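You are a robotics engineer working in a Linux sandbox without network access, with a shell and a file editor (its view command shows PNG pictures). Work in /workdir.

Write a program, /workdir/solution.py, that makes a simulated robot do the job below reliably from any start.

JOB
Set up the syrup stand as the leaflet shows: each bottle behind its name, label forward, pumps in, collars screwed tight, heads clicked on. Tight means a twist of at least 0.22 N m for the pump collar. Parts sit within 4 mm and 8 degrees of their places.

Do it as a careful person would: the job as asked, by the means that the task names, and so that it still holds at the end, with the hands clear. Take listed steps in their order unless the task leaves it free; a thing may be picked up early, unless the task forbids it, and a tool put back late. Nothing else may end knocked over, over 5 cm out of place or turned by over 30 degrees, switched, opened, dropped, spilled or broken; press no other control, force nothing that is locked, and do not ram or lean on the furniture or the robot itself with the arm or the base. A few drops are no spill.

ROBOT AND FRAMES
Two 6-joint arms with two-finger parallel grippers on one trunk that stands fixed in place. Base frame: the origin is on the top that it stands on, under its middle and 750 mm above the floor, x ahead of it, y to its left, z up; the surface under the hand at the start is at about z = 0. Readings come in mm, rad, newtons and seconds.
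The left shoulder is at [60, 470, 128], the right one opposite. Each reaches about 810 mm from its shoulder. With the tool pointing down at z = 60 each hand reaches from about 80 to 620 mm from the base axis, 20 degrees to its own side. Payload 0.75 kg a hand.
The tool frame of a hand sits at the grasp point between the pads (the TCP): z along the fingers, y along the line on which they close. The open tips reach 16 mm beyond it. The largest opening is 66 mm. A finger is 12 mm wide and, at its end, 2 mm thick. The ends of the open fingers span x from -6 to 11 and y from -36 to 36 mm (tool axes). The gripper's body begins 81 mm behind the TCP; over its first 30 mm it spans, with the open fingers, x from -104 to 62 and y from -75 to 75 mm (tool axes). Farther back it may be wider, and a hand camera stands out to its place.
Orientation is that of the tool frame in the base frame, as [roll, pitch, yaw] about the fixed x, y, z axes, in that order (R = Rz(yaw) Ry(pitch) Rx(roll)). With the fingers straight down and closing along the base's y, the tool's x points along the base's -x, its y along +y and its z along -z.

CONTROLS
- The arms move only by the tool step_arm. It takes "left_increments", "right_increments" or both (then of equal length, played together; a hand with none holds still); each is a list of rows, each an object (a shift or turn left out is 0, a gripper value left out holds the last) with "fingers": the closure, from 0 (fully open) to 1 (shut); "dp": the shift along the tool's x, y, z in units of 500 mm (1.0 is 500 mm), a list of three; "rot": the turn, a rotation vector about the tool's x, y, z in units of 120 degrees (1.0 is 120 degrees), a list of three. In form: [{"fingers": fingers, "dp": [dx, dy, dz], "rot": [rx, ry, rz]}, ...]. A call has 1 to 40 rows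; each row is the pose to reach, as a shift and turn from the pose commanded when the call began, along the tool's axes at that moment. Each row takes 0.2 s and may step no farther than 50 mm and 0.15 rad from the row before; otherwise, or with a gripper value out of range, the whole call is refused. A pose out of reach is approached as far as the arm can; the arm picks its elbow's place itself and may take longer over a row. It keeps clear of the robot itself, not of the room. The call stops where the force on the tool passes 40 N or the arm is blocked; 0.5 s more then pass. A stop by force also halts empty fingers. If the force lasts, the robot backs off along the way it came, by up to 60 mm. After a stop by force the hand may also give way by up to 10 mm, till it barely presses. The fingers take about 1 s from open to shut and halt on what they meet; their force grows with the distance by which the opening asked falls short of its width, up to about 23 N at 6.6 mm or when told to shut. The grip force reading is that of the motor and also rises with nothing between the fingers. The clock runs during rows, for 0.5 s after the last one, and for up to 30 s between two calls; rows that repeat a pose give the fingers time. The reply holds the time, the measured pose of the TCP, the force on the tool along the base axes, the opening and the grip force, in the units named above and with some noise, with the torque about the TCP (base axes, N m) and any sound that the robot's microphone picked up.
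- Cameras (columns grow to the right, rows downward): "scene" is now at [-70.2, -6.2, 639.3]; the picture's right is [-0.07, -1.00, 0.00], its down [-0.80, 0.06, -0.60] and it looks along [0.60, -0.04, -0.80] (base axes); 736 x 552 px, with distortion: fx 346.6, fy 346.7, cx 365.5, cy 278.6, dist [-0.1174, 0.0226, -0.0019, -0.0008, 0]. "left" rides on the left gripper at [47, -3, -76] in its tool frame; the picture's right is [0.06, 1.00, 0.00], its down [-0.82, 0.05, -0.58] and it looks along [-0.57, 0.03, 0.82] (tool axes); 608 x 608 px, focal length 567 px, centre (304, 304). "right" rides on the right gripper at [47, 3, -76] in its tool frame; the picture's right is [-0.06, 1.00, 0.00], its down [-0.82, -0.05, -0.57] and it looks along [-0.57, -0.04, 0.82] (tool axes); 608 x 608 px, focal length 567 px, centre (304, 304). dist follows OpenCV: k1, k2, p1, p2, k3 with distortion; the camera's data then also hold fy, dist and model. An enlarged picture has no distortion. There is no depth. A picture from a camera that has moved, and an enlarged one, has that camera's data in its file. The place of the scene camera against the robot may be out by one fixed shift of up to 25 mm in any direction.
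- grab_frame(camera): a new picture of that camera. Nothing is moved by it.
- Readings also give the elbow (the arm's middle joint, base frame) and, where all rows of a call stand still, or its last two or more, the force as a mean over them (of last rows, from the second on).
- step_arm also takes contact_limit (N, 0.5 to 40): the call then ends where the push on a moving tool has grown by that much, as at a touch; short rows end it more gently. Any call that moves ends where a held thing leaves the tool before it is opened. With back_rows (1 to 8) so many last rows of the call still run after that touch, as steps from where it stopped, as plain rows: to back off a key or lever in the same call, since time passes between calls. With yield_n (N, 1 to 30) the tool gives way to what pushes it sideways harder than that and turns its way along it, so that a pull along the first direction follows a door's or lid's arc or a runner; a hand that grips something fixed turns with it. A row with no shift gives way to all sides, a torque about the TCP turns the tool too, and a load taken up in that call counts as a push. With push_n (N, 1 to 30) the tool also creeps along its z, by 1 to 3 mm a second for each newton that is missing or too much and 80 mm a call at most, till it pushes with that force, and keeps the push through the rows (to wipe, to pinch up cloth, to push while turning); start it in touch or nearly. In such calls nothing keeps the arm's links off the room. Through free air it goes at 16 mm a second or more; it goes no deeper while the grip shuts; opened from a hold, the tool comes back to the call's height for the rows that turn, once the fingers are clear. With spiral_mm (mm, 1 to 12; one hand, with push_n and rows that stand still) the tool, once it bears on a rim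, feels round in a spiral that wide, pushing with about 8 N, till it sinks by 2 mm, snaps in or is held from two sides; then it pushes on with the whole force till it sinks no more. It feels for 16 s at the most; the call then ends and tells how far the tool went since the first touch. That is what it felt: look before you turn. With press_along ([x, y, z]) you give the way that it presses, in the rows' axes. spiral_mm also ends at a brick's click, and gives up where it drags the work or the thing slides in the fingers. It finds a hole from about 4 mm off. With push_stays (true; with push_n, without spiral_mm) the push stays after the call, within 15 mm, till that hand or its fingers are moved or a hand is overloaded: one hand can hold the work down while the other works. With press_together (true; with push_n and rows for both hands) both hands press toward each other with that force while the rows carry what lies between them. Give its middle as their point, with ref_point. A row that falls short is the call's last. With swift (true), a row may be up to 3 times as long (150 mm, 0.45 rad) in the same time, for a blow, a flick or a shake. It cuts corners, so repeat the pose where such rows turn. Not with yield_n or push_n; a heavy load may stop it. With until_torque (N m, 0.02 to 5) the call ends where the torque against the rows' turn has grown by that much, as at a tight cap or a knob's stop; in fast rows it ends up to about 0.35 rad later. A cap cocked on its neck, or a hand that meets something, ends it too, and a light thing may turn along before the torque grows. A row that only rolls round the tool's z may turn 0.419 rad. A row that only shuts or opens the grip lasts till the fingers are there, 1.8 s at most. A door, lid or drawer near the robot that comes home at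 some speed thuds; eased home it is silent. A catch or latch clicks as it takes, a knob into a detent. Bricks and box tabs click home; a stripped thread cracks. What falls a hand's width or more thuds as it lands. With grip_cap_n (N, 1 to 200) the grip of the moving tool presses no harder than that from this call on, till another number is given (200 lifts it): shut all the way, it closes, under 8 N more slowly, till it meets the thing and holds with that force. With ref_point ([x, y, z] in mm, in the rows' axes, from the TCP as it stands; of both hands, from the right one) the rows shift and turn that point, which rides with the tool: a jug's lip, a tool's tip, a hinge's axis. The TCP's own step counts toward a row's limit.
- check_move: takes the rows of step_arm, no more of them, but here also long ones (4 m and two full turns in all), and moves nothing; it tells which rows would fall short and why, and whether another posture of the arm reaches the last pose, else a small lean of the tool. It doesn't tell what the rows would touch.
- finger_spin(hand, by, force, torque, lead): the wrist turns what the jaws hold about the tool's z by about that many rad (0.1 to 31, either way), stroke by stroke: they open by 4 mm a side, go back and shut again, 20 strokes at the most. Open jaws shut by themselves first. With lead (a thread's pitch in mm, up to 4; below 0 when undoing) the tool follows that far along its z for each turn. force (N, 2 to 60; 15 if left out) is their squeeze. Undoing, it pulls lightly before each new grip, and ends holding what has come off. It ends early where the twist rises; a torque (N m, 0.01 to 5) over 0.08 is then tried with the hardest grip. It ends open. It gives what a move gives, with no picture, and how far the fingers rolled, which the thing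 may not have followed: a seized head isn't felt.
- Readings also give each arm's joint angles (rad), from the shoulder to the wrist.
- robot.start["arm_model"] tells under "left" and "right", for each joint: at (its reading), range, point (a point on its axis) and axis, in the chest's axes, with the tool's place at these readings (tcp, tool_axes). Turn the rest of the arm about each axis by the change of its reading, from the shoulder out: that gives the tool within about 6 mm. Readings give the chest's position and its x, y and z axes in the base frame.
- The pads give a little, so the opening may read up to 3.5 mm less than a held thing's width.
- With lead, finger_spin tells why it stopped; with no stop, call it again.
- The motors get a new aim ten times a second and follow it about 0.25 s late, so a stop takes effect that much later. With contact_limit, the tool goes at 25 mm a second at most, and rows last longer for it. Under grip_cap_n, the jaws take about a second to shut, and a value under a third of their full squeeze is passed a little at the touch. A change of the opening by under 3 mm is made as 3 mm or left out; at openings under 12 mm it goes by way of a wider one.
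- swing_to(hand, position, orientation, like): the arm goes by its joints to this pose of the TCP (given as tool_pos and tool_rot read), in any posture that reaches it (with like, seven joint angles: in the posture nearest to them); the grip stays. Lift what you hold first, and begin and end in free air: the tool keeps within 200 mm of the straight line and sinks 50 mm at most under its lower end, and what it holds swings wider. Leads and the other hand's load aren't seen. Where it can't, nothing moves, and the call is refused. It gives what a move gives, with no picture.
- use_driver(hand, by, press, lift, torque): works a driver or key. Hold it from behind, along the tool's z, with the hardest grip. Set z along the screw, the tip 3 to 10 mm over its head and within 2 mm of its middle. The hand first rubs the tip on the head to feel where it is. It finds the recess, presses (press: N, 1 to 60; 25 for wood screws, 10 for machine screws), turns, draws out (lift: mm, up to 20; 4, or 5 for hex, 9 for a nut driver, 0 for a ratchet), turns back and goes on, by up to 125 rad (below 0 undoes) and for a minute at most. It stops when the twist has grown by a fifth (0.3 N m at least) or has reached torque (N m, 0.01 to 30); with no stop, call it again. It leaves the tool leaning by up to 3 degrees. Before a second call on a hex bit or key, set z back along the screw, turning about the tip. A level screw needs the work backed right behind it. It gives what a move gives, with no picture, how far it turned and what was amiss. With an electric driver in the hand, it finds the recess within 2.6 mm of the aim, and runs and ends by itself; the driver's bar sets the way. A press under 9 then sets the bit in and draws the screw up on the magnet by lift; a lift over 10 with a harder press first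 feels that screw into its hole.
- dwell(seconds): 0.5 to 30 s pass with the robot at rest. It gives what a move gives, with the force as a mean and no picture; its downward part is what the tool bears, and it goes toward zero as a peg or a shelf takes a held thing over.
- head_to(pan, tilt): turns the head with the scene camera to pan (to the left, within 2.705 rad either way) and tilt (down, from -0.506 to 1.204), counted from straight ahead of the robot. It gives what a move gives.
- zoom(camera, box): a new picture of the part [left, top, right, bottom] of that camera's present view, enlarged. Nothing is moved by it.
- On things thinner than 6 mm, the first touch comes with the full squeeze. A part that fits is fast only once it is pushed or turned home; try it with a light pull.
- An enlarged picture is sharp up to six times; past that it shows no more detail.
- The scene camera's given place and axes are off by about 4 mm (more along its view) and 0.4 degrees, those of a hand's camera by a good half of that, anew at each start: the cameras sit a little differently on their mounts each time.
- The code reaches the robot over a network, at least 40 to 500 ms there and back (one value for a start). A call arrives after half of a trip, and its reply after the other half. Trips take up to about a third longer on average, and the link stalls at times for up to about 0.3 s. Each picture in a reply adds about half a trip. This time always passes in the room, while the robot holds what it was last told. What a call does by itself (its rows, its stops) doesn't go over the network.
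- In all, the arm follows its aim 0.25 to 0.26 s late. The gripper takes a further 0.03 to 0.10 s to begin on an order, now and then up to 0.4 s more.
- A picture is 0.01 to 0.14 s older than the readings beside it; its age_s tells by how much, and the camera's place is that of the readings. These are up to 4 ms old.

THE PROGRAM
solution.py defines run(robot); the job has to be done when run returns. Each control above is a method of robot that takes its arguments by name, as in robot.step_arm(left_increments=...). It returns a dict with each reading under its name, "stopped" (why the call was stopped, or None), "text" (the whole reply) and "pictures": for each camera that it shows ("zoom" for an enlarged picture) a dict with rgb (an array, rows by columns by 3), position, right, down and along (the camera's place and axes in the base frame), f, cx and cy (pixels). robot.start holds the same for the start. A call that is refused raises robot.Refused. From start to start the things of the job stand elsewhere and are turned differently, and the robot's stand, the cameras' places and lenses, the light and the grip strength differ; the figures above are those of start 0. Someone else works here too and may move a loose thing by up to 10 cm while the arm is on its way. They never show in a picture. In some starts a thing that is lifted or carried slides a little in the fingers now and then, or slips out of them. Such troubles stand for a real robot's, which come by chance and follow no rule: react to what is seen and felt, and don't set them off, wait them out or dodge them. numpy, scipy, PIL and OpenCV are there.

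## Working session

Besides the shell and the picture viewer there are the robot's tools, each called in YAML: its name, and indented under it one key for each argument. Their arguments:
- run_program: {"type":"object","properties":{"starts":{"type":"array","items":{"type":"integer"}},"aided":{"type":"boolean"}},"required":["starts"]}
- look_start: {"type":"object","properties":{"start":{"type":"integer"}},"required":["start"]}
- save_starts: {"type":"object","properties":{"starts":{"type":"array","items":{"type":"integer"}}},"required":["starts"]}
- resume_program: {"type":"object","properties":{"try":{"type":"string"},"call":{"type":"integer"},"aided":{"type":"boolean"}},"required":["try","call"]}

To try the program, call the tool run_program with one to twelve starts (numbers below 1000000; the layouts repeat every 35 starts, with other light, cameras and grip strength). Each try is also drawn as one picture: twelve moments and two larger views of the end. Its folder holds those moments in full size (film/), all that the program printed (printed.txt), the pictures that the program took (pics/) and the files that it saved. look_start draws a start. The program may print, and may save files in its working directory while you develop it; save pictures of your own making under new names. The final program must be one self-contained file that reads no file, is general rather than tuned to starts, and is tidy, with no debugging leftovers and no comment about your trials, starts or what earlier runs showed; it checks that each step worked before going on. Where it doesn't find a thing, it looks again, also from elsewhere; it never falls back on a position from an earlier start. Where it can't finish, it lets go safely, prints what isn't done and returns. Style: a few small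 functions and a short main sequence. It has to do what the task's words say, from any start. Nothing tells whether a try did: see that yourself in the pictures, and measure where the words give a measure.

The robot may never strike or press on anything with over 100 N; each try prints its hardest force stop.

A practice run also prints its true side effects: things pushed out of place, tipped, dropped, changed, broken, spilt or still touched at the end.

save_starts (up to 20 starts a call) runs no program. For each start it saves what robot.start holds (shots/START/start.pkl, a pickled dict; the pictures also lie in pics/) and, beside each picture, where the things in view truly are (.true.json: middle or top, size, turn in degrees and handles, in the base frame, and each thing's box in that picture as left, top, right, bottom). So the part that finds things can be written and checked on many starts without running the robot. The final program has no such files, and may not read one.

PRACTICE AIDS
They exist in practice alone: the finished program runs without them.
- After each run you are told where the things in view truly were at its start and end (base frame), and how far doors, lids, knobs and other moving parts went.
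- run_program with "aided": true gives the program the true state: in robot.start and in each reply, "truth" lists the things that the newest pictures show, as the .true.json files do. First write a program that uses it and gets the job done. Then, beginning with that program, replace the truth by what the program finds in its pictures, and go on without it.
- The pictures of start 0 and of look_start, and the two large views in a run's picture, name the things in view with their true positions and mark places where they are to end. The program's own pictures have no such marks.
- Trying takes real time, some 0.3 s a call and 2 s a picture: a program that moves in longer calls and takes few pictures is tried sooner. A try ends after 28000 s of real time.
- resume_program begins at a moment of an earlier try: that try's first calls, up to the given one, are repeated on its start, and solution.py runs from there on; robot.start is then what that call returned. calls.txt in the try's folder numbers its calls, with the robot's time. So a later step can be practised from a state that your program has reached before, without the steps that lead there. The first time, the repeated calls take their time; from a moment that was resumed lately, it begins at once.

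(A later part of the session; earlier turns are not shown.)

run_program:
  starts: [423,424,425,426,427,428,429,430,431,432,433,434]
  aided: false

```text
start 423: the program ran to its end; ended at 1208 s after 740 calls; force stops 0; side effects: none; picture: runs/061_start423/film.png
truly, at the start (base frame, mm): vanilla syrup middle [218.0, 273.0, 66.0], turned 101.0 degrees; dip pump middle [383.0, -205.0, 82.0], turned -90.0 degrees; cherry syrup middle [374.0, 74.0, 66.0], turned -101.0 degrees; dip pump middle [383.0, -260.0, 82.0], turned -90.0 degrees; mint syrup middle [291.0, 154.0, 66.0], turned -67.0 degrees; dip pump middle [383.0, -315.0, 82.0], turned -90.0 degrees; pump collar middle [104.0, -187.0, 10.0], turned -100.0 degrees; pump head middle [149.0, -309.0, 10.0], turned 17.0 degrees; pump collar middle [208.0, -220.0, 10.0], turned -61.0 degrees; pump head middle [234.0, -296.0, 10.0], turned 20.0 degrees; pump collar middle [325.0, -208.0, 10.0], turned 145.0 degrees; pump head middle [307.0, -362.0, 10.0], turned 66.0 degrees; crank middle [391.0, 451.0, 19.0], turned -93.0 degrees; domed thumb nut middle [333.0, 520.0, 10.0], turned -90.0 degrees; thumb nut middle [263.0, 520.0, 9.0], turned -90.0 degrees; grounds drawer middle [248.0, 409.0, 21.0], turned -86.0 degrees
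truly, at the end (base frame, mm): vanilla syrup middle [263.0, 55.0, 76.0], turned -92.0 degrees; dip pump middle [263.0, -116.0, 100.0], turned -96.0 degrees; cherry syrup middle [263.0, -30.0, 76.0], turned -92.0 degrees; dip pump middle [263.0, -30.0, 100.0], turned 47.0 degrees; mint syrup middle [264.0, -115.0, 76.0], turned -91.0 degrees; dip pump middle [264.0, 55.0, 100.0], turned -90.0 degrees; pump collar middle [263.0, 55.0, 140.0], turned 135.0 degrees; pump head middle [246.0, -30.0, 176.0], turned -90.0 degrees; pump collar middle [263.0, -30.0, 140.0], turned -84.0 degrees; pump head middle [247.0, 55.0, 176.0], turned -90.0 degrees; pump collar middle [264.0, -115.0, 140.0], turned 135.0 degrees; pump head middle [247.0, -116.0, 176.0], turned -89.0 degrees; domed thumb nut middle [333.0, 520.0, 10.0], turned -90.0 degrees; thumb nut middle [263.0, 520.0, 9.0], turned -90.0 degrees; crank middle [391.0, 451.0, 19.0], turned -93.0 degrees; grounds drawer middle [248.0, 409.0, 21.0], turned -86.0 degrees
Trying again: a head is not where it should be.

start 424: the program ran to its end; ended at 1349 s after 835 calls; force stops 0; side effects: none; picture: runs/061_start424/film.png
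truly, at the start (base frame, mm): vanilla syrup middle [292.0, 101.0, 66.0], turned 94.0 degrees; dip pump middle [383.0, -255.0, 82.0], turned -90.0 degrees; cherry syrup middle [390.0, 85.0, 66.0], turned -106.0 degrees; dip pump middle [383.0, -310.0, 82.0], turned -90.0 degrees; mint syrup middle [220.0, 109.0, 66.0], turned -94.0 degrees; dip pump middle [383.0, -365.0, 82.0], turned -90.0 degrees; pump collar middle [104.0, -263.0, 10.0], turned -74.0 degrees; pump head middle [183.0, -318.0, 10.0], turned -174.0 degrees; pump collar middle [379.0, -147.0, 10.0], turned -79.0 degrees; pump head middle [263.0, -385.0, 10.0], turned -19.0 degrees; pump collar middle [304.0, -253.0, 10.0], turned -82.0 degrees; pump head middle [321.0, -369.0, 10.0], turned 4.0 degrees; crank middle [391.0, 401.0, 19.0], turned -93.0 degrees; domed thumb nut middle [333.0, 470.0, 10.0], turned -90.0 degrees; mill case middle [313.0, 610.0, 53.0], turned -90.0 degrees; mill leaflet middle [567.0, 610.0, 133.0], turned -90.0 degrees
truly, at the end (base frame, mm): vanilla syrup middle [263.0, 6.0, 76.0], turned -90.0 degrees; dip pump middle [263.0, -165.0, 100.0], turned -95.0 degrees; cherry syrup middle [263.0, -79.0, 76.0], turned -91.0 degrees; dip pump middle [263.0, -80.0, 100.0], turned 1.0 degrees; mint syrup middle [263.0, -165.0, 76.0], turned -92.0 degrees; dip pump middle [263.0, 5.0, 100.0], turned -24.0 degrees; pump collar middle [263.0, 6.0, 140.0], turned 169.0 degrees; pump head middle [247.0, -80.0, 176.0], turned -90.0 degrees; pump collar middle [263.0, -79.0, 140.0], turned -140.0 degrees; pump head middle [247.0, -165.0, 176.0], turned -90.0 degrees; pump collar middle [263.0, -165.0, 140.0], turned -106.0 degrees; pump head middle [246.0, 6.0, 176.0], turned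 -90.0 degrees; domed thumb nut middle [333.0, 470.0, 10.0], turned -90.0 degrees; mill case middle [313.0, 610.0, 53.0], turned -90.0 degrees; thumb nut middle [263.0, 470.0, 9.0], turned -90.0 degrees; crank middle [391.0, 401.0, 19.0], turned -93.0 degrees
Trying again: a head does not go home.
Trying again: a head is not where it should be.

start 425: the program ran to its end; ended at 1194 s after 719 calls; force stops 0; side effects: none; picture: runs/061_start425/film.png
truly, at the start (base frame, mm): vanilla syrup middle [326.0, 188.0, 66.0], turned 124.0 degrees; dip pump middle [383.0, -255.0, 82.0], turned -90.0 degrees; cherry syrup middle [391.0, 51.0, 66.0], turned -119.0 degrees; dip pump middle [383.0, -310.0, 82.0], turned -90.0 degrees; mint syrup middle [242.0, 157.0, 66.0], turned -64.0 degrees; dip pump middle [383.0, -365.0, 82.0], turned -90.0 degrees; pump collar middle [158.0, -138.0, 10.0], turned -87.0 degrees; pump head middle [154.0, -373.0, 10.0], turned 0.0 degrees; pump collar middle [253.0, -298.0, 10.0], turned 1.0 degrees; pump head middle [210.0, -370.0, 10.0], turned -3.0 degrees; pump collar middle [418.0, -170.0, 10.0], turned -62.0 degrees; pump head middle [268.0, -404.0, 10.0], turned 23.0 degrees; crank middle [391.0, 401.0, 19.0], turned -93.0 degrees; domed thumb nut middle [333.0, 470.0, 10.0], turned -90.0 degrees; mill case middle [313.0, 610.0, 53.0], turned -90.0 degrees; mill leaflet middle [567.0, 610.0, 133.0], turned -90.0 degrees
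truly, at the end (base frame, mm): vanilla syrup middle [263.0, 5.0, 76.0], turned -92.0 degrees; dip pump middle [264.0, -79.0, 100.0], turned 159.0 degrees; cherry syrup middle [264.0, -79.0, 76.0], turned -90.0 degrees; dip pump middle [263.0, -164.0, 100.0], turned -91.0 degrees; mint syrup middle [263.0, -165.0, 76.0], turned -92.0 degrees; dip pump middle [263.0, 5.0, 100.0], turned 48.0 degrees; pump collar middle [263.0, 5.0, 140.0], turned -29.0 degrees; pump head middle [247.0, -164.0, 176.0], turned -90.0 degrees; pump collar middle [264.0, -79.0, 140.0], turned -10.0 degrees; pump head middle [248.0, -80.0, 176.0], turned -89.0 degrees; pump collar middle [263.0, -165.0, 140.0], turned -114.0 degrees; pump head middle [246.0, 6.0, 176.0], turned -91.0 degrees; mill case middle [313.0, 610.0, 53.0], turned -90.0 degrees; domed thumb nut middle [333.0, 470.0, 10.0], turned -90.0 degrees; thumb nut middle [263.0, 470.0, 9.0], turned -90.0 degrees; crank middle [391.0, 401.0, 19.0], turned -93.0 degrees

start 426: the program ran to its end; ended at 1278 s after 741 calls; force stops 0; side effects: none; picture: runs/061_start426/film.png
truly, at the start (base frame, mm): vanilla syrup middle [279.0, 238.0, 66.0], turned 68.0 degrees; dip pump middle [383.0, -205.0, 82.0], turned -90.0 degrees; cherry syrup middle [385.0, 162.0, 66.0], turned -147.0 degrees; dip pump middle [383.0, -260.0, 82.0], turned -90.0 degrees; mint syrup middle [272.0, 151.0, 66.0], turned -77.0 degrees; dip pump middle [383.0, -315.0, 82.0], turned -90.0 degrees; pump collar middle [101.0, -177.0, 10.0], turned -93.0 degrees; pump head middle [158.0, -203.0, 10.0], turned 8.0 degrees; pump collar middle [251.0, -199.0, 10.0], turned 151.0 degrees; pump head middle [237.0, -327.0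, 10.0], turned -41.0 degrees; pump collar middle [409.0, -104.0, 10.0], turned -87.0 degrees; pump head middle [316.0, -327.0, 10.0], turned -24.0 degrees; crank middle [391.0, 451.0, 19.0], turned -93.0 degrees; domed thumb nut middle [333.0, 520.0, 10.0], turned -90.0 degrees; thumb nut middle [263.0, 520.0, 9.0], turned -90.0 degrees; grounds drawer middle [248.0, 409.0, 21.0], turned -86.0 degrees
truly, at the end (base frame, mm): vanilla syrup middle [263.0, 55.0, 76.0], turned -92.0 degrees; dip pump middle [263.0, -115.0, 100.0], turned -90.0 degrees; cherry syrup middle [263.0, -30.0, 76.0], turned -92.0 degrees; dip pump middle [264.0, -30.0, 100.0], turned -110.0 degrees; mint syrup middle [263.0, -115.0, 76.0], turned -92.0 degrees; dip pump middle [263.0, 55.0, 100.0], turned -122.0 degrees; pump collar middle [263.0, 55.0, 140.0], turned -74.0 degrees; pump head middle [247.0, -115.0, 176.0], turned -89.0 degrees; pump collar middle [263.0, -30.0, 140.0], turned 125.0 degrees; pump head middle [247.0, -29.0, 176.0], turned -91.0 degrees; pump collar middle [263.0, -115.0, 140.0], turned -99.0 degrees; pump head middle [246.0, 55.0, 176.0], turned -90.0 degrees; domed thumb nut middle [333.0, 520.0, 10.0], turned -90.0 degrees; thumb nut middle [263.0, 520.0, 9.0], turned -90.0 degrees; crank middle [391.0, 451.0, 19.0], turned -93.0 degrees; grounds drawer middle [248.0, 409.0, 21.0], turned -86.0 degrees
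Trying again: a head is not where it should be.

start 427: the program ran to its end; ended at 1214 s after 737 calls; force stops 0; side effects: none; picture: runs/061_start427/film.png
truly, at the start (base frame, mm): vanilla syrup middle [302.0, 189.0, 66.0], turned -91.0 degrees; dip pump middle [383.0, -255.0, 82.0], turned -90.0 degrees; cherry syrup middle [392.0, 2.0, 66.0], turned 82.0 degrees; dip pump middle [383.0, -310.0, 82.0], turned -90.0 degrees; mint syrup middle [99.0, 87.0, 66.0], turned -60.0 degrees; dip pump middle [383.0, -365.0, 82.0], turned -90.0 degrees; pump collar middle [171.0, -219.0, 10.0], turned -110.0 degrees; pump head middle [65.0, -283.0, 10.0], turned -25.0 degrees; pump collar middle [355.0, -181.0, 10.0], turned -85.0 degrees; pump head middle [189.0, -378.0, 10.0], turned -36.0 degrees; pump collar middle [200.0, -282.0, 10.0], turned -142.0 degrees; pump head middle [307.0, -285.0, 10.0], turned -20.0 degrees; crank middle [391.0, 401.0, 19.0], turned -93.0 degrees; domed thumb nut middle [333.0, 470.0, 10.0], turned -90.0 degrees; mill case middle [313.0, 610.0, 53.0], turned -90.0 degrees; mill leaflet middle [567.0, 610.0, 133.0], turned -90.0 degrees
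truly, at the end (base frame, mm): vanilla syrup middle [263.0, 5.0, 76.0], turned -92.0 degrees; dip pump middle [263.0, -165.0, 100.0], turned -77.0 degrees; cherry syrup middle [263.0, -80.0, 76.0], turned -91.0 degrees; dip pump middle [263.0, -80.0, 100.0], turned 69.0 degrees; mint syrup middle [263.0, -165.0, 76.0], turned -92.0 degrees; dip pump middle [263.0, 5.0, 100.0], turned -14.0 degrees; pump collar middle [263.0, 5.0, 140.0], turned -49.0 degrees; pump head middle [246.0, -80.0, 176.0], turned -90.0 degrees; pump collar middle [263.0, -165.0, 140.0], turned -35.0 degrees; pump head middle [246.0, 5.0, 176.0], turned -89.0 degrees; pump collar middle [263.0, -80.0, 140.0], turned -152.0 degrees; pump head middle [246.0, -165.0, 176.0], turned -91.0 degrees; mill case middle [313.0, 610.0, 53.0], turned -90.0 degrees; thumb nut middle [263.0, 470.0, 9.0], turned -90.0 degrees; domed thumb nut middle [333.0, 470.0, 10.0], turned -90.0 degrees; thumb nut middle [198.0, 470.0, 9.0], turned -90.0 degrees

start 428: the program ran to its end; ended at 1441 s after 736 calls; force stops 0; side effects: none; picture: runs/061_start428/film.png
truly, at the start (base frame, mm): vanilla syrup middle [287.0, 133.0, 66.0], turned -156.0 degrees; dip pump middle [383.0, -255.0, 82.0], turned -90.0 degrees; cherry syrup middle [386.0, 6.0, 66.0], turned -74.0 degrees; dip pump middle [383.0, -310.0, 82.0], turned -90.0 degrees; mint syrup middle [107.0, 108.0, 66.0], turned -65.0 degrees; dip pump middle [383.0, -365.0, 82.0], turned -90.0 degrees; pump collar middle [158.0, -203.0, 10.0], turned -118.0 degrees; pump head middle [150.0, -297.0, 10.0], turned -124.0 degrees; pump collar middle [253.0, -266.0, 10.0], turned 33.0 degrees; pump head middle [217.0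, -367.0, 10.0], turned -11.0 degrees; pump collar middle [445.0, -232.0, 10.0], turned -112.0 degrees; pump head middle [331.0, -385.0, 10.0], turned 10.0 degrees; crank middle [391.0, 401.0, 19.0], turned -93.0 degrees; domed thumb nut middle [333.0, 470.0, 10.0], turned -90.0 degrees; mill case middle [313.0, 610.0, 53.0], turned -90.0 degrees; mill leaflet middle [567.0, 610.0, 133.0], turned -90.0 degrees
truly, at the end (base frame, mm): vanilla syrup middle [262.0, 4.0, 76.0], turned -90.0 degrees; dip pump middle [263.0, -166.0, 100.0], turned -90.0 degrees; cherry syrup middle [262.0, -80.0, 76.0], turned -90.0 degrees; dip pump middle [262.0, -80.0, 100.0], turned 71.0 degrees; mint syrup middle [263.0, -166.0, 76.0], turned -90.0 degrees; dip pump middle [263.0, 4.0, 100.0], turned 62.0 degrees; pump collar middle [262.0, 4.0, 140.0], turned -49.0 degrees; pump head middle [246.0, -79.0, 176.0], turned -91.0 degrees; pump collar middle [262.0, -80.0, 140.0], turned 23.0 degrees; pump head middle [246.0, 4.0, 176.0], turned -89.0 degrees; pump collar middle [263.0, -166.0, 140.0], turned -118.0 degrees; pump head middle [246.0, -166.0, 176.0], turned -89.0 degrees; mill case middle [313.0, 610.0, 53.0], turned -90.0 degrees; domed thumb nut middle [333.0, 470.0, 10.0], turned -90.0 degrees; thumb nut middle [263.0, 470.0, 9.0], turned -90.0 degrees; crank middle [391.0, 401.0, 19.0], turned -93.0 degrees

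start 429: the program ran to its end; ended at 1250 s after 763 calls; force stops 0; side effects: none; picture: runs/061_start429/film.png
truly, at the start (base frame, mm): vanilla syrup middle [325.0, 235.0, 66.0], turned -103.0 degrees; dip pump middle [383.0, -255.0, 82.0], turned -90.0 degrees; cherry syrup middle [372.0, 76.0, 66.0], turned -107.0 degrees; dip pump middle [383.0, -310.0, 82.0], turned -90.0 degrees; mint syrup middle [121.0, 102.0, 66.0], turned -112.0 degrees; dip pump middle [383.0, -365.0, 82.0], turned -90.0 degrees; pump collar middle [124.0, -251.0, 10.0], turned -48.0 degrees; pump head middle [106.0, -330.0, 10.0], turned -4.0 degrees; pump collar middle [149.0, -169.0, 10.0], turned -91.0 degrees; pump head middle [253.0, -392.0, 10.0], turned -57.0 degrees; pump collar middle [228.0, -248.0, 10.0], turned -92.0 degrees; pump head middle [317.0, -311.0, 10.0], turned -14.0 degrees; mill case middle [313.0, 610.0, 53.0], turned -90.0 degrees; thumb nut middle [263.0, 470.0, 9.0], turned -90.0 degrees; domed thumb nut middle [333.0, 470.0, 10.0], turned -90.0 degrees; thumb nut middle [198.0, 470.0, 9.0], turned -90.0 degrees
truly, at the end (base frame, mm): vanilla syrup middle [263.0, 5.0, 76.0], turned -92.0 degrees; dip pump middle [263.0, -165.0, 100.0], turned -72.0 degrees; cherry syrup middle [263.0, -80.0, 76.0], turned -92.0 degrees; dip pump middle [263.0, -80.0, 100.0], turned 69.0 degrees; mint syrup middle [263.0, -165.0, 76.0], turned -92.0 degrees; dip pump middle [263.0, 5.0, 100.0], turned 71.0 degrees; pump collar middle [263.0, -80.0, 140.0], turned -57.0 degrees; pump head middle [246.0, -80.0, 176.0], turned -90.0 degrees; pump collar middle [263.0, 5.0, 140.0], turned -2.0 degrees; pump head middle [246.0, 5.0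, 176.0], turned -91.0 degrees; pump collar middle [263.0, -165.0, 140.0], turned -121.0 degrees; pump head middle [246.0, -165.0, 176.0], turned -91.0 degrees; mill case middle [313.0, 610.0, 53.0], turned -90.0 degrees; domed thumb nut middle [333.0, 470.0, 10.0], turned -90.0 degrees; thumb nut middle [263.0, 470.0, 9.0], turned -90.0 degrees; crank middle [391.0, 401.0, 19.0], turned -93.0 degrees

start 430: the program ran to its end; ended at 1595 s after 788 calls; force stops 0; side effects: none; picture: runs/061_start430/film.png
truly, at the start (base frame, mm): vanilla syrup middle [324.0, 176.0, 66.0], turned 26.0 degrees; dip pump middle [383.0, -255.0, 82.0], turned -90.0 degrees; cherry syrup middle [389.0, 92.0, 66.0], turned -51.0 degrees; dip pump middle [383.0, -310.0, 82.0], turned -90.0 degrees; mint syrup middle [140.0, 24.0, 66.0], turned -75.0 degrees; dip pump middle [383.0, -365.0, 82.0], turned -90.0 degrees; pump collar middle [79.0, -190.0, 10.0], turned -67.0 degrees; pump head middle [176.0, -342.0, 10.0], turned -16.0 degrees; pump collar middle [148.0, -245.0, 10.0], turned -83.0 degrees; pump head middle [273.0, -273.0, 10.0], turned 21.0 degrees; pump collar middle [352.0, -138.0, 10.0], turned -89.0 degrees; pump head middle [438.0, -254.0, 10.0], turned -2.0 degrees; mill case middle [313.0, 610.0, 53.0], turned -90.0 degrees; thumb nut middle [263.0, 470.0, 9.0], turned -90.0 degrees; domed thumb nut middle [333.0, 470.0, 10.0], turned -90.0 degrees; thumb nut middle [198.0, 470.0, 9.0], turned -90.0 degrees
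truly, at the end (base frame, mm): vanilla syrup middle [263.0, 5.0, 76.0], turned -93.0 degrees; dip pump middle [263.0, -165.0, 100.0], turned -93.0 degrees; cherry syrup middle [263.0, -79.0, 76.0], turned -90.0 degrees; dip pump middle [263.0, -79.0, 100.0], turned 70.0 degrees; mint syrup middle [264.0, -165.0, 76.0], turned -91.0 degrees; dip pump middle [263.0, 5.0, 100.0], turned 56.0 degrees; pump collar middle [263.0, 5.0, 140.0], turned -172.0 degrees; pump head middle [246.0, -79.0, 176.0], turned -90.0 degrees; pump collar middle [263.0, -79.0, 140.0], turned -147.0 degrees; pump head middle [247.0, 6.0, 176.0], turned -91.0 degrees; pump collar middle [264.0, -165.0, 140.0], turned -100.0 degrees; pump head middle [247.0, -165.0, 176.0], turned -91.0 degrees; domed thumb nut middle [333.0, 470.0, 10.0], turned -90.0 degrees; mill case middle [313.0, 610.0, 53.0], turned -90.0 degrees; thumb nut middle [263.0, 470.0, 9.0], turned -90.0 degrees; crank middle [391.0, 401.0, 19.0], turned -93.0 degrees
Trying again: a head is not where it should be.
Trying again: a head cannot be put down the way it is held.

start 431: the program ran to its end; ended at 1384 s after 764 calls; force stops 0; side effects: none; picture: runs/061_start431/film.png
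truly, at the start (base frame, mm): vanilla syrup middle [285.0, 223.0, 66.0], turned -76.0 degrees; dip pump middle [383.0, -255.0, 82.0], turned -90.0 degrees; cherry syrup middle [395.0, 82.0, 66.0], turned -111.0 degrees; dip pump middle [383.0, -310.0, 82.0], turned -90.0 degrees; mint syrup middle [278.0, 116.0, 66.0], turned -117.0 degrees; dip pump middle [383.0, -365.0, 82.0], turned -90.0 degrees; pump collar middle [152.0, -203.0, 10.0], turned -121.0 degrees; pump head middle [68.0, -339.0, 10.0], turned 20.0 degrees; pump collar middle [358.0, -153.0, 10.0], turned -63.0 degrees; pump head middle [193.0, -304.0, 10.0], turned 5.0 degrees; pump collar middle [293.0, -276.0, 10.0], turned -94.0 degrees; pump head middle [321.0, -404.0, 10.0], turned -6.0 degrees; crank middle [391.0, 401.0, 19.0], turned -93.0 degrees; domed thumb nut middle [333.0, 470.0, 10.0], turned -90.0 degrees; mill case middle [313.0, 610.0, 53.0], turned -90.0 degrees; mill leaflet middle [567.0, 610.0, 133.0], turned -90.0 degrees
truly, at the end (base frame, mm): vanilla syrup middle [263.0, 4.0, 76.0], turned -90.0 degrees; dip pump middle [263.0, -165.0, 100.0], turned -90.0 degrees; cherry syrup middle [263.0, -80.0, 76.0], turned -92.0 degrees; dip pump middle [263.0, -80.0, 100.0], turned 60.0 degrees; mint syrup middle [263.0, -166.0, 76.0], turned -91.0 degrees; dip pump middle [264.0, 4.0, 100.0], turned 52.0 degrees; pump collar middle [263.0, 4.0, 140.0], turned -82.0 degrees; pump head middle [246.0, -165.0, 176.0], turned -90.0 degrees; pump collar middle [263.0, -166.0, 140.0], turned -88.0 degrees; pump head middle [247.0, 5.0, 176.0], turned -91.0 degrees; pump collar middle [263.0, -80.0, 140.0], turned -105.0 degrees; pump head middle [246.0, -80.0, 176.0], turned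 -90.0 degrees; mill case middle [313.0, 610.0, 53.0], turned -90.0 degrees; domed thumb nut middle [333.0, 470.0, 10.0], turned -90.0 degrees; thumb nut middle [263.0, 470.0, 9.0], turned -90.0 degrees; thumb nut middle [198.0, 470.0, 9.0], turned -90.0 degrees

start 432: the program ran to its end; ended at 1343 s after 732 calls; force stops 0; side effects: none; picture: runs/061_start432/film.png
truly, at the start (base frame, mm): vanilla syrup middle [293.0, 110.0, 66.0], turned 94.0 degrees; dip pump middle [383.0, -255.0, 82.0], turned -90.0 degrees; cherry syrup middle [408.0, 82.0, 66.0], turned 5.0 degrees; dip pump middle [383.0, -310.0, 82.0], turned -90.0 degrees; mint syrup middle [200.0, 126.0, 66.0], turned -92.0 degrees; dip pump middle [383.0, -365.0, 82.0], turned -90.0 degrees; pump collar middle [87.0, -174.0, 10.0], turned -52.0 degrees; pump head middle [91.0, -302.0, 10.0], turned 20.0 degrees; pump collar middle [169.0, -253.0, 10.0], turned -64.0 degrees; pump head middle [162.0, -343.0, 10.0], turned -10.0 degrees; pump collar middle [264.0, -272.0, 10.0], turned -91.0 degrees; pump head middle [298.0, -375.0, 10.0], turned 11.0 degrees; mill case middle [313.0, 610.0, 53.0], turned -90.0 degrees; thumb nut middle [263.0, 470.0, 9.0], turned -90.0 degrees; domed thumb nut middle [333.0, 470.0, 10.0], turned -90.0 degrees; thumb nut middle [198.0, 470.0, 9.0], turned -90.0 degrees
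truly, at the end (base frame, mm): vanilla syrup middle [263.0, 5.0, 76.0], turned -91.0 degrees; dip pump middle [263.0, -166.0, 100.0], turned -91.0 degrees; cherry syrup middle [262.0, -79.0, 76.0], turned -91.0 degrees; dip pump middle [262.0, -80.0, 100.0], turned 110.0 degrees; mint syrup middle [264.0, -165.0, 76.0], turned -91.0 degrees; dip pump middle [262.0, 5.0, 100.0], turned 34.0 degrees; pump collar middle [263.0, 5.0, 140.0], turned -155.0 degrees; pump head middle [246.0, 5.0, 176.0], turned -90.0 degrees; pump collar middle [264.0, -165.0, 140.0], turned -86.0 degrees; pump head middle [246.0, -80.0, 176.0], turned -90.0 degrees; pump collar middle [262.0, -79.0, 140.0], turned -100.0 degrees; pump head middle [246.0, -165.0, 176.0], turned -91.0 degrees; domed thumb nut middle [333.0, 470.0, 10.0], turned -90.0 degrees; mill case middle [313.0, 610.0, 53.0], turned -90.0 degrees; thumb nut middle [263.0, 470.0, 9.0], turned -90.0 degrees; crank middle [391.0, 401.0, 19.0], turned -93.0 degrees

start 433: the program ran to its end; ended at 1455 s after 750 calls; force stops 0; side effects: none; picture: runs/061_start433/film.png
truly, at the start (base frame, mm): vanilla syrup middle [269.0, 263.0, 66.0], turned -96.0 degrees; dip pump middle [383.0, -205.0, 82.0], turned -90.0 degrees; cherry syrup middle [408.0, 21.0, 66.0], turned -100.0 degrees; dip pump middle [383.0, -260.0, 82.0], turned -90.0 degrees; mint syrup middle [92.0, 114.0, 66.0], turned -107.0 degrees; dip pump middle [383.0, -315.0, 82.0], turned -90.0 degrees; pump collar middle [112.0, -238.0, 10.0], turned 159.0 degrees; pump head middle [192.0, -364.0, 10.0], turned 17.0 degrees; pump collar middle [209.0, -214.0, 10.0], turned -14.0 degrees; pump head middle [275.0, -332.0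, 10.0], turned 3.0 degrees; pump collar middle [314.0, -238.0, 10.0], turned -84.0 degrees; pump head middle [327.0, -350.0, 10.0], turned -1.0 degrees; crank middle [391.0, 451.0, 19.0], turned -93.0 degrees; domed thumb nut middle [333.0, 520.0, 10.0], turned -90.0 degrees; thumb nut middle [263.0, 520.0, 9.0], turned -90.0 degrees; grounds drawer middle [248.0, 409.0, 21.0], turned -86.0 degrees
truly, at the end (base frame, mm): vanilla syrup middle [264.0, 54.0, 76.0], turned -91.0 degrees; dip pump middle [264.0, -115.0, 100.0], turned -91.0 degrees; cherry syrup middle [263.0, -30.0, 76.0], turned -92.0 degrees; dip pump middle [263.0, -30.0, 100.0], turned 48.0 degrees; mint syrup middle [263.0, -115.0, 76.0], turned -93.0 degrees; dip pump middle [264.0, 54.0, 100.0], turned -90.0 degrees; pump collar middle [264.0, 54.0, 140.0], turned 41.0 degrees; pump head middle [247.0, 54.0, 176.0], turned -89.0 degrees; pump collar middle [263.0, -30.0, 140.0], turned -35.0 degrees; pump head middle [246.0, -29.0, 176.0], turned -91.0 degrees; pump collar middle [263.0, -115.0, 140.0], turned -94.0 degrees; pump head middle [247.0, -115.0, 176.0], turned -91.0 degrees; thumb nut middle [263.0, 520.0, 9.0], turned -90.0 degrees; domed thumb nut middle [333.0, 520.0, 10.0], turned -90.0 degrees; grounds drawer middle [248.0, 409.0, 21.0], turned -86.0 degrees; crank middle [391.0, 451.0, 19.0], turned -93.0 degrees

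start 434: the program ran to its end; ended at 1422 s after 724 calls; force stops 0; side effects: none; picture: runs/061_start434/film.png
truly, at the start (base frame, mm): vanilla syrup middle [336.0, 224.0, 66.0], turned -73.0 degrees; dip pump middle [383.0, -255.0, 82.0], turned -90.0 degrees; cherry syrup middle [355.0, 47.0, 66.0], turned -68.0 degrees; dip pump middle [383.0, -310.0, 82.0], turned -90.0 degrees; mint syrup middle [184.0, 108.0, 66.0], turned -100.0 degrees; dip pump middle [383.0, -365.0, 82.0], turned -90.0 degrees; pump collar middle [183.0, -290.0, 10.0], turned -119.0 degrees; pump head middle [81.0, -280.0, 10.0], turned -22.0 degrees; pump collar middle [166.0, -214.0, 10.0], turned -93.0 degrees; pump head middle [194.0, -368.0, 10.0], turned 12.0 degrees; pump collar middle [270.0, -273.0, 10.0], turned -87.0 degrees; pump head middle [330.0, -345.0, 10.0], turned -3.0 degrees; crank middle [391.0, 401.0, 19.0], turned -93.0 degrees; domed thumb nut middle [333.0, 470.0, 10.0], turned -90.0 degrees; mill case middle [313.0, 610.0, 53.0], turned -90.0 degrees; mill leaflet middle [567.0, 610.0, 133.0], turned -90.0 degrees
truly, at the end (base frame, mm): vanilla syrup middle [263.0, 5.0, 76.0], turned -91.0 degrees; dip pump middle [263.0, -165.0, 100.0], turned -92.0 degrees; cherry syrup middle [263.0, -80.0, 76.0], turned -92.0 degrees; dip pump middle [263.0, -79.0, 100.0], turned 66.0 degrees; mint syrup middle [263.0, -165.0, 76.0], turned -93.0 degrees; dip pump middle [263.0, 5.0, 100.0], turned 60.0 degrees; pump collar middle [263.0, -80.0, 140.0], turned -130.0 degrees; pump head middle [247.0, -80.0, 176.0], turned -90.0 degrees; pump collar middle [263.0, 5.0, 140.0], turned -19.0 degrees; pump head middle [246.0, -165.0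, 176.0], turned -89.0 degrees; pump collar middle [263.0, -165.0, 140.0], turned -98.0 degrees; pump head middle [247.0, 6.0, 176.0], turned -91.0 degrees; mill case middle [313.0, 610.0, 53.0], turned -90.0 degrees; domed thumb nut middle [333.0, 470.0, 10.0], turned -90.0 degrees; thumb nut middle [263.0, 470.0, 9.0], turned -90.0 degrees; crank middle [391.0, 401.0, 19.0], turned -93.0 degrees
Trying again: a head is not where it should be.
```

View /workdir/runs/061_start424/film.png

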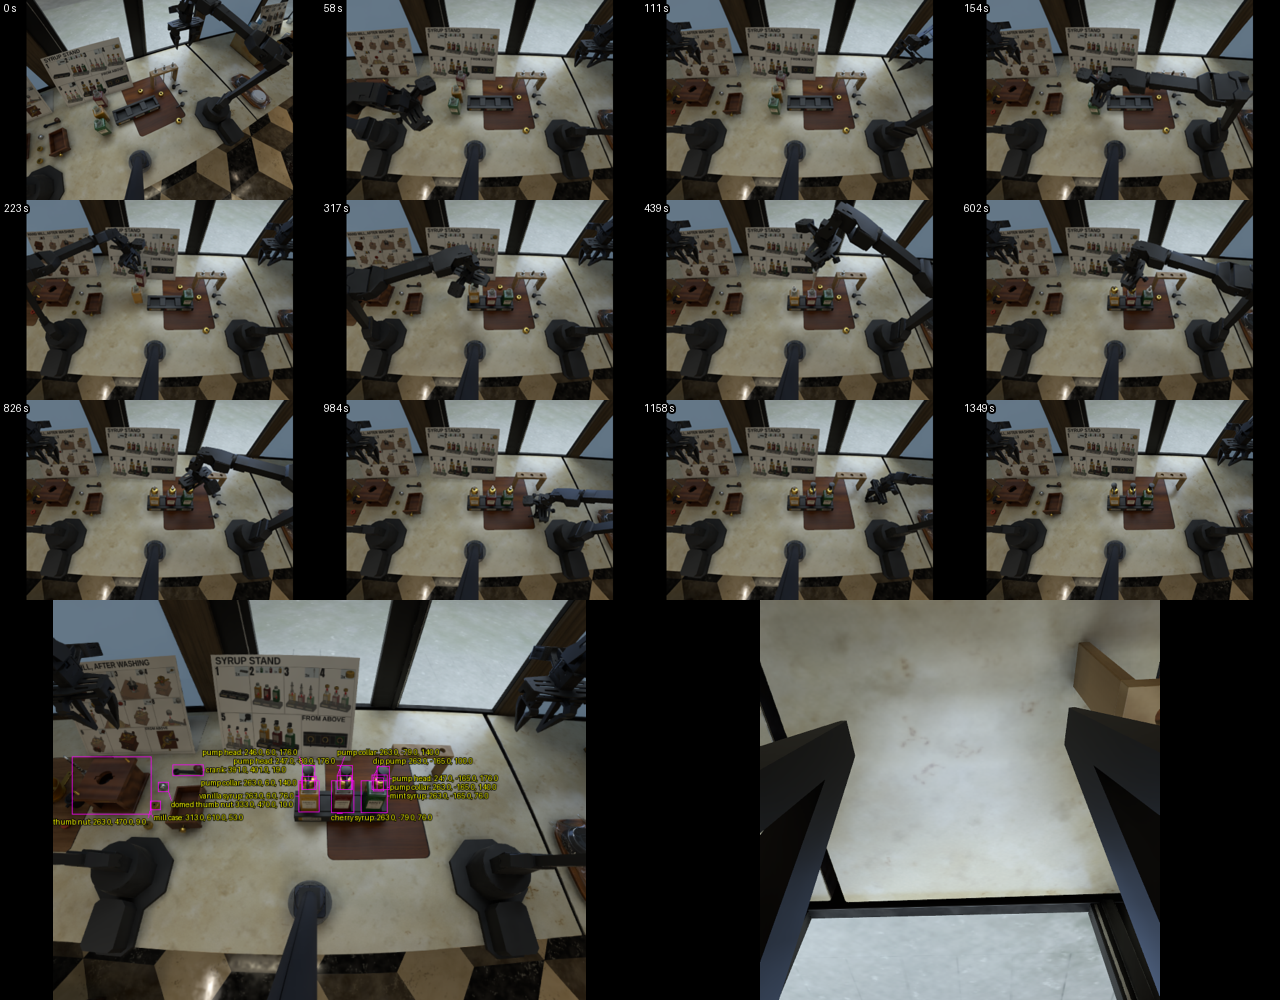

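```bash
cd /workdir && cat runs/061_start424/printed.txt && awk '$1>540' runs/061_start424/calls.txt | awk '{printf "%s%s ", $1,substr($4,1,1)}'; echo; ls runs/061_start424/pics/*.png | tail -75 | xargs -n1 basename | tr '\n' ' '
```

```text
Trying again: a head does not go home.
Trying again: a head is not where it should be.
541g 542s 543s 544s 545s 546s 547s 548s 549s 550s 551g 552s 553s 554g 555s 556s 557s 558s 559g 560s 561s 562g 563s 564z 565g 566s 567s 568g 569s 570s 571s 572s 573s 574s 575s 576s 577s 578s 579g 580s 581s 582z 583g 584s 585s 586g 587s 588s 589s 590s 591s 592s 593s 594s 595s 596s 597s 598s 599g 600s 601s 602g 603s 604s 605g 606s 607s 608s 609s 610s 611s 612s 613s 614s 615s 616s 617g 618s 619s 620s 621s 622z 623z 624z 625s 626s 627g 628s 629s 630s 631s 632g 633s 634s 635g 636s 637z 638g 639s 640s 641g 642s 643s 644s 645s 646s 647s 648s 649g 650s 651s 652z 653g 654s 655s 656g 657s 658s 659s 660s 661s 662s 663s 664s 665s 666s 667g 668s 669s 670s 671g 672s 673s 674g 675s 676s 677s 678s 679g 680s 681s 682g 683s 684z 685g 686s 687s 688g 689s 690s 691s 692s 693s 694s 695s 696g 697s 698s 699s 700g 701s 702s 703s 704g 705s 706g 707s 708s 709s 710s 711z 712z 713z 714s 715s 716g 717s 718s 719s 720s 721g 722s 723s 724g 725s 726s 727g 728s 729s 730g 731s 732s 733s 734s 735s 736s 737s 738s 739s 740g 741s 742s 743s 744s 745s 746s 747g 748s 749s 750s 751s 752g 753s 754s 755s 756s 757s 758g 759s 760z 761g 762s 763s 764g 765s 766s 767s 768s 769s 770s 771s 772s 773s 774s 775g 776s 777s 778s 779g 780s 781s 782s 783g 784s 785s 786s 787s 788s 789s 790s 791s 792s 793s 794s 795s 796s 797s 798g 799s 800s 801s 802g 803s 804s 805s 806s 807s 808s 809s 810s 811s 812s 813s 814s 815s 816s 817g 818s 819s 820g 821s 822s 823s 824s 825s 826s 827s 828s 829s 830s 831s 832s 833s 834g 835s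 
513_right.png 515_right.png 522_right.png 530_right.png 538_right.png 552_right.png 555_right.png 560_right.png 565_right.png 571_right.png 579_right.png 586_right.png 596_right.png 599_right.png 604_right.png 607_right.png 610_zoom.png 611_right.png 614_right.png 625_right.png 628_zoom.png 629_right.png 632_right.png 645_right.png 649_right.png 652_right.png 664_right.png 669_zoom.png 670_zoom.png 671_zoom.png 674_right.png 679_right.png 683_right.png 685_zoom.png 686_right.png 689_right.png 697_right.png 700_zoom.png 701_right.png 704_right.png 715_right.png 719_right.png 723_right.png 728_right.png 731_right.png 733_zoom.png 734_right.png 737_right.png 745_right.png 749_right.png 754_right.png 756_right.png 761_zoom.png 762_zoom.png 763_zoom.png 766_right.png 771_right.png 775_right.png 778_right.png 781_right.png 791_right.png 798_right.png 804_right.png 810_right.png 812_zoom.png 813_right.png 816_right.png 827_right.png 831_right.png 835_left.png 851_left.png 855_right.png 870_right.png 873_right.png 887_right.png 
```

```bash
cd /workdir && python3 - <<'E'
import cv2,numpy as np
names='607_right 611_right 614_right 625_right 629_right 632_right 645_right 649_right 652_right 664_right 754_right 756_right'.split()
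ims=[]
for n in names:
    im=cv2.imread(f'runs/061_start424/pics/{n}.png'); im=(255*(im/255.)**.7).astype(np.uint8)
    im=cv2.resize(im[100:560,74:534],(320,320)); cv2.putText(im,n,(4,16),0,.5,(0,255,255),1); ims.append(im)
cv2.imwrite('tmp/sheet424.png',np.vstack([np.hstack(ims[i:i+4]) for i in (0,4,8)]))
E
```

```text
(no output)
```

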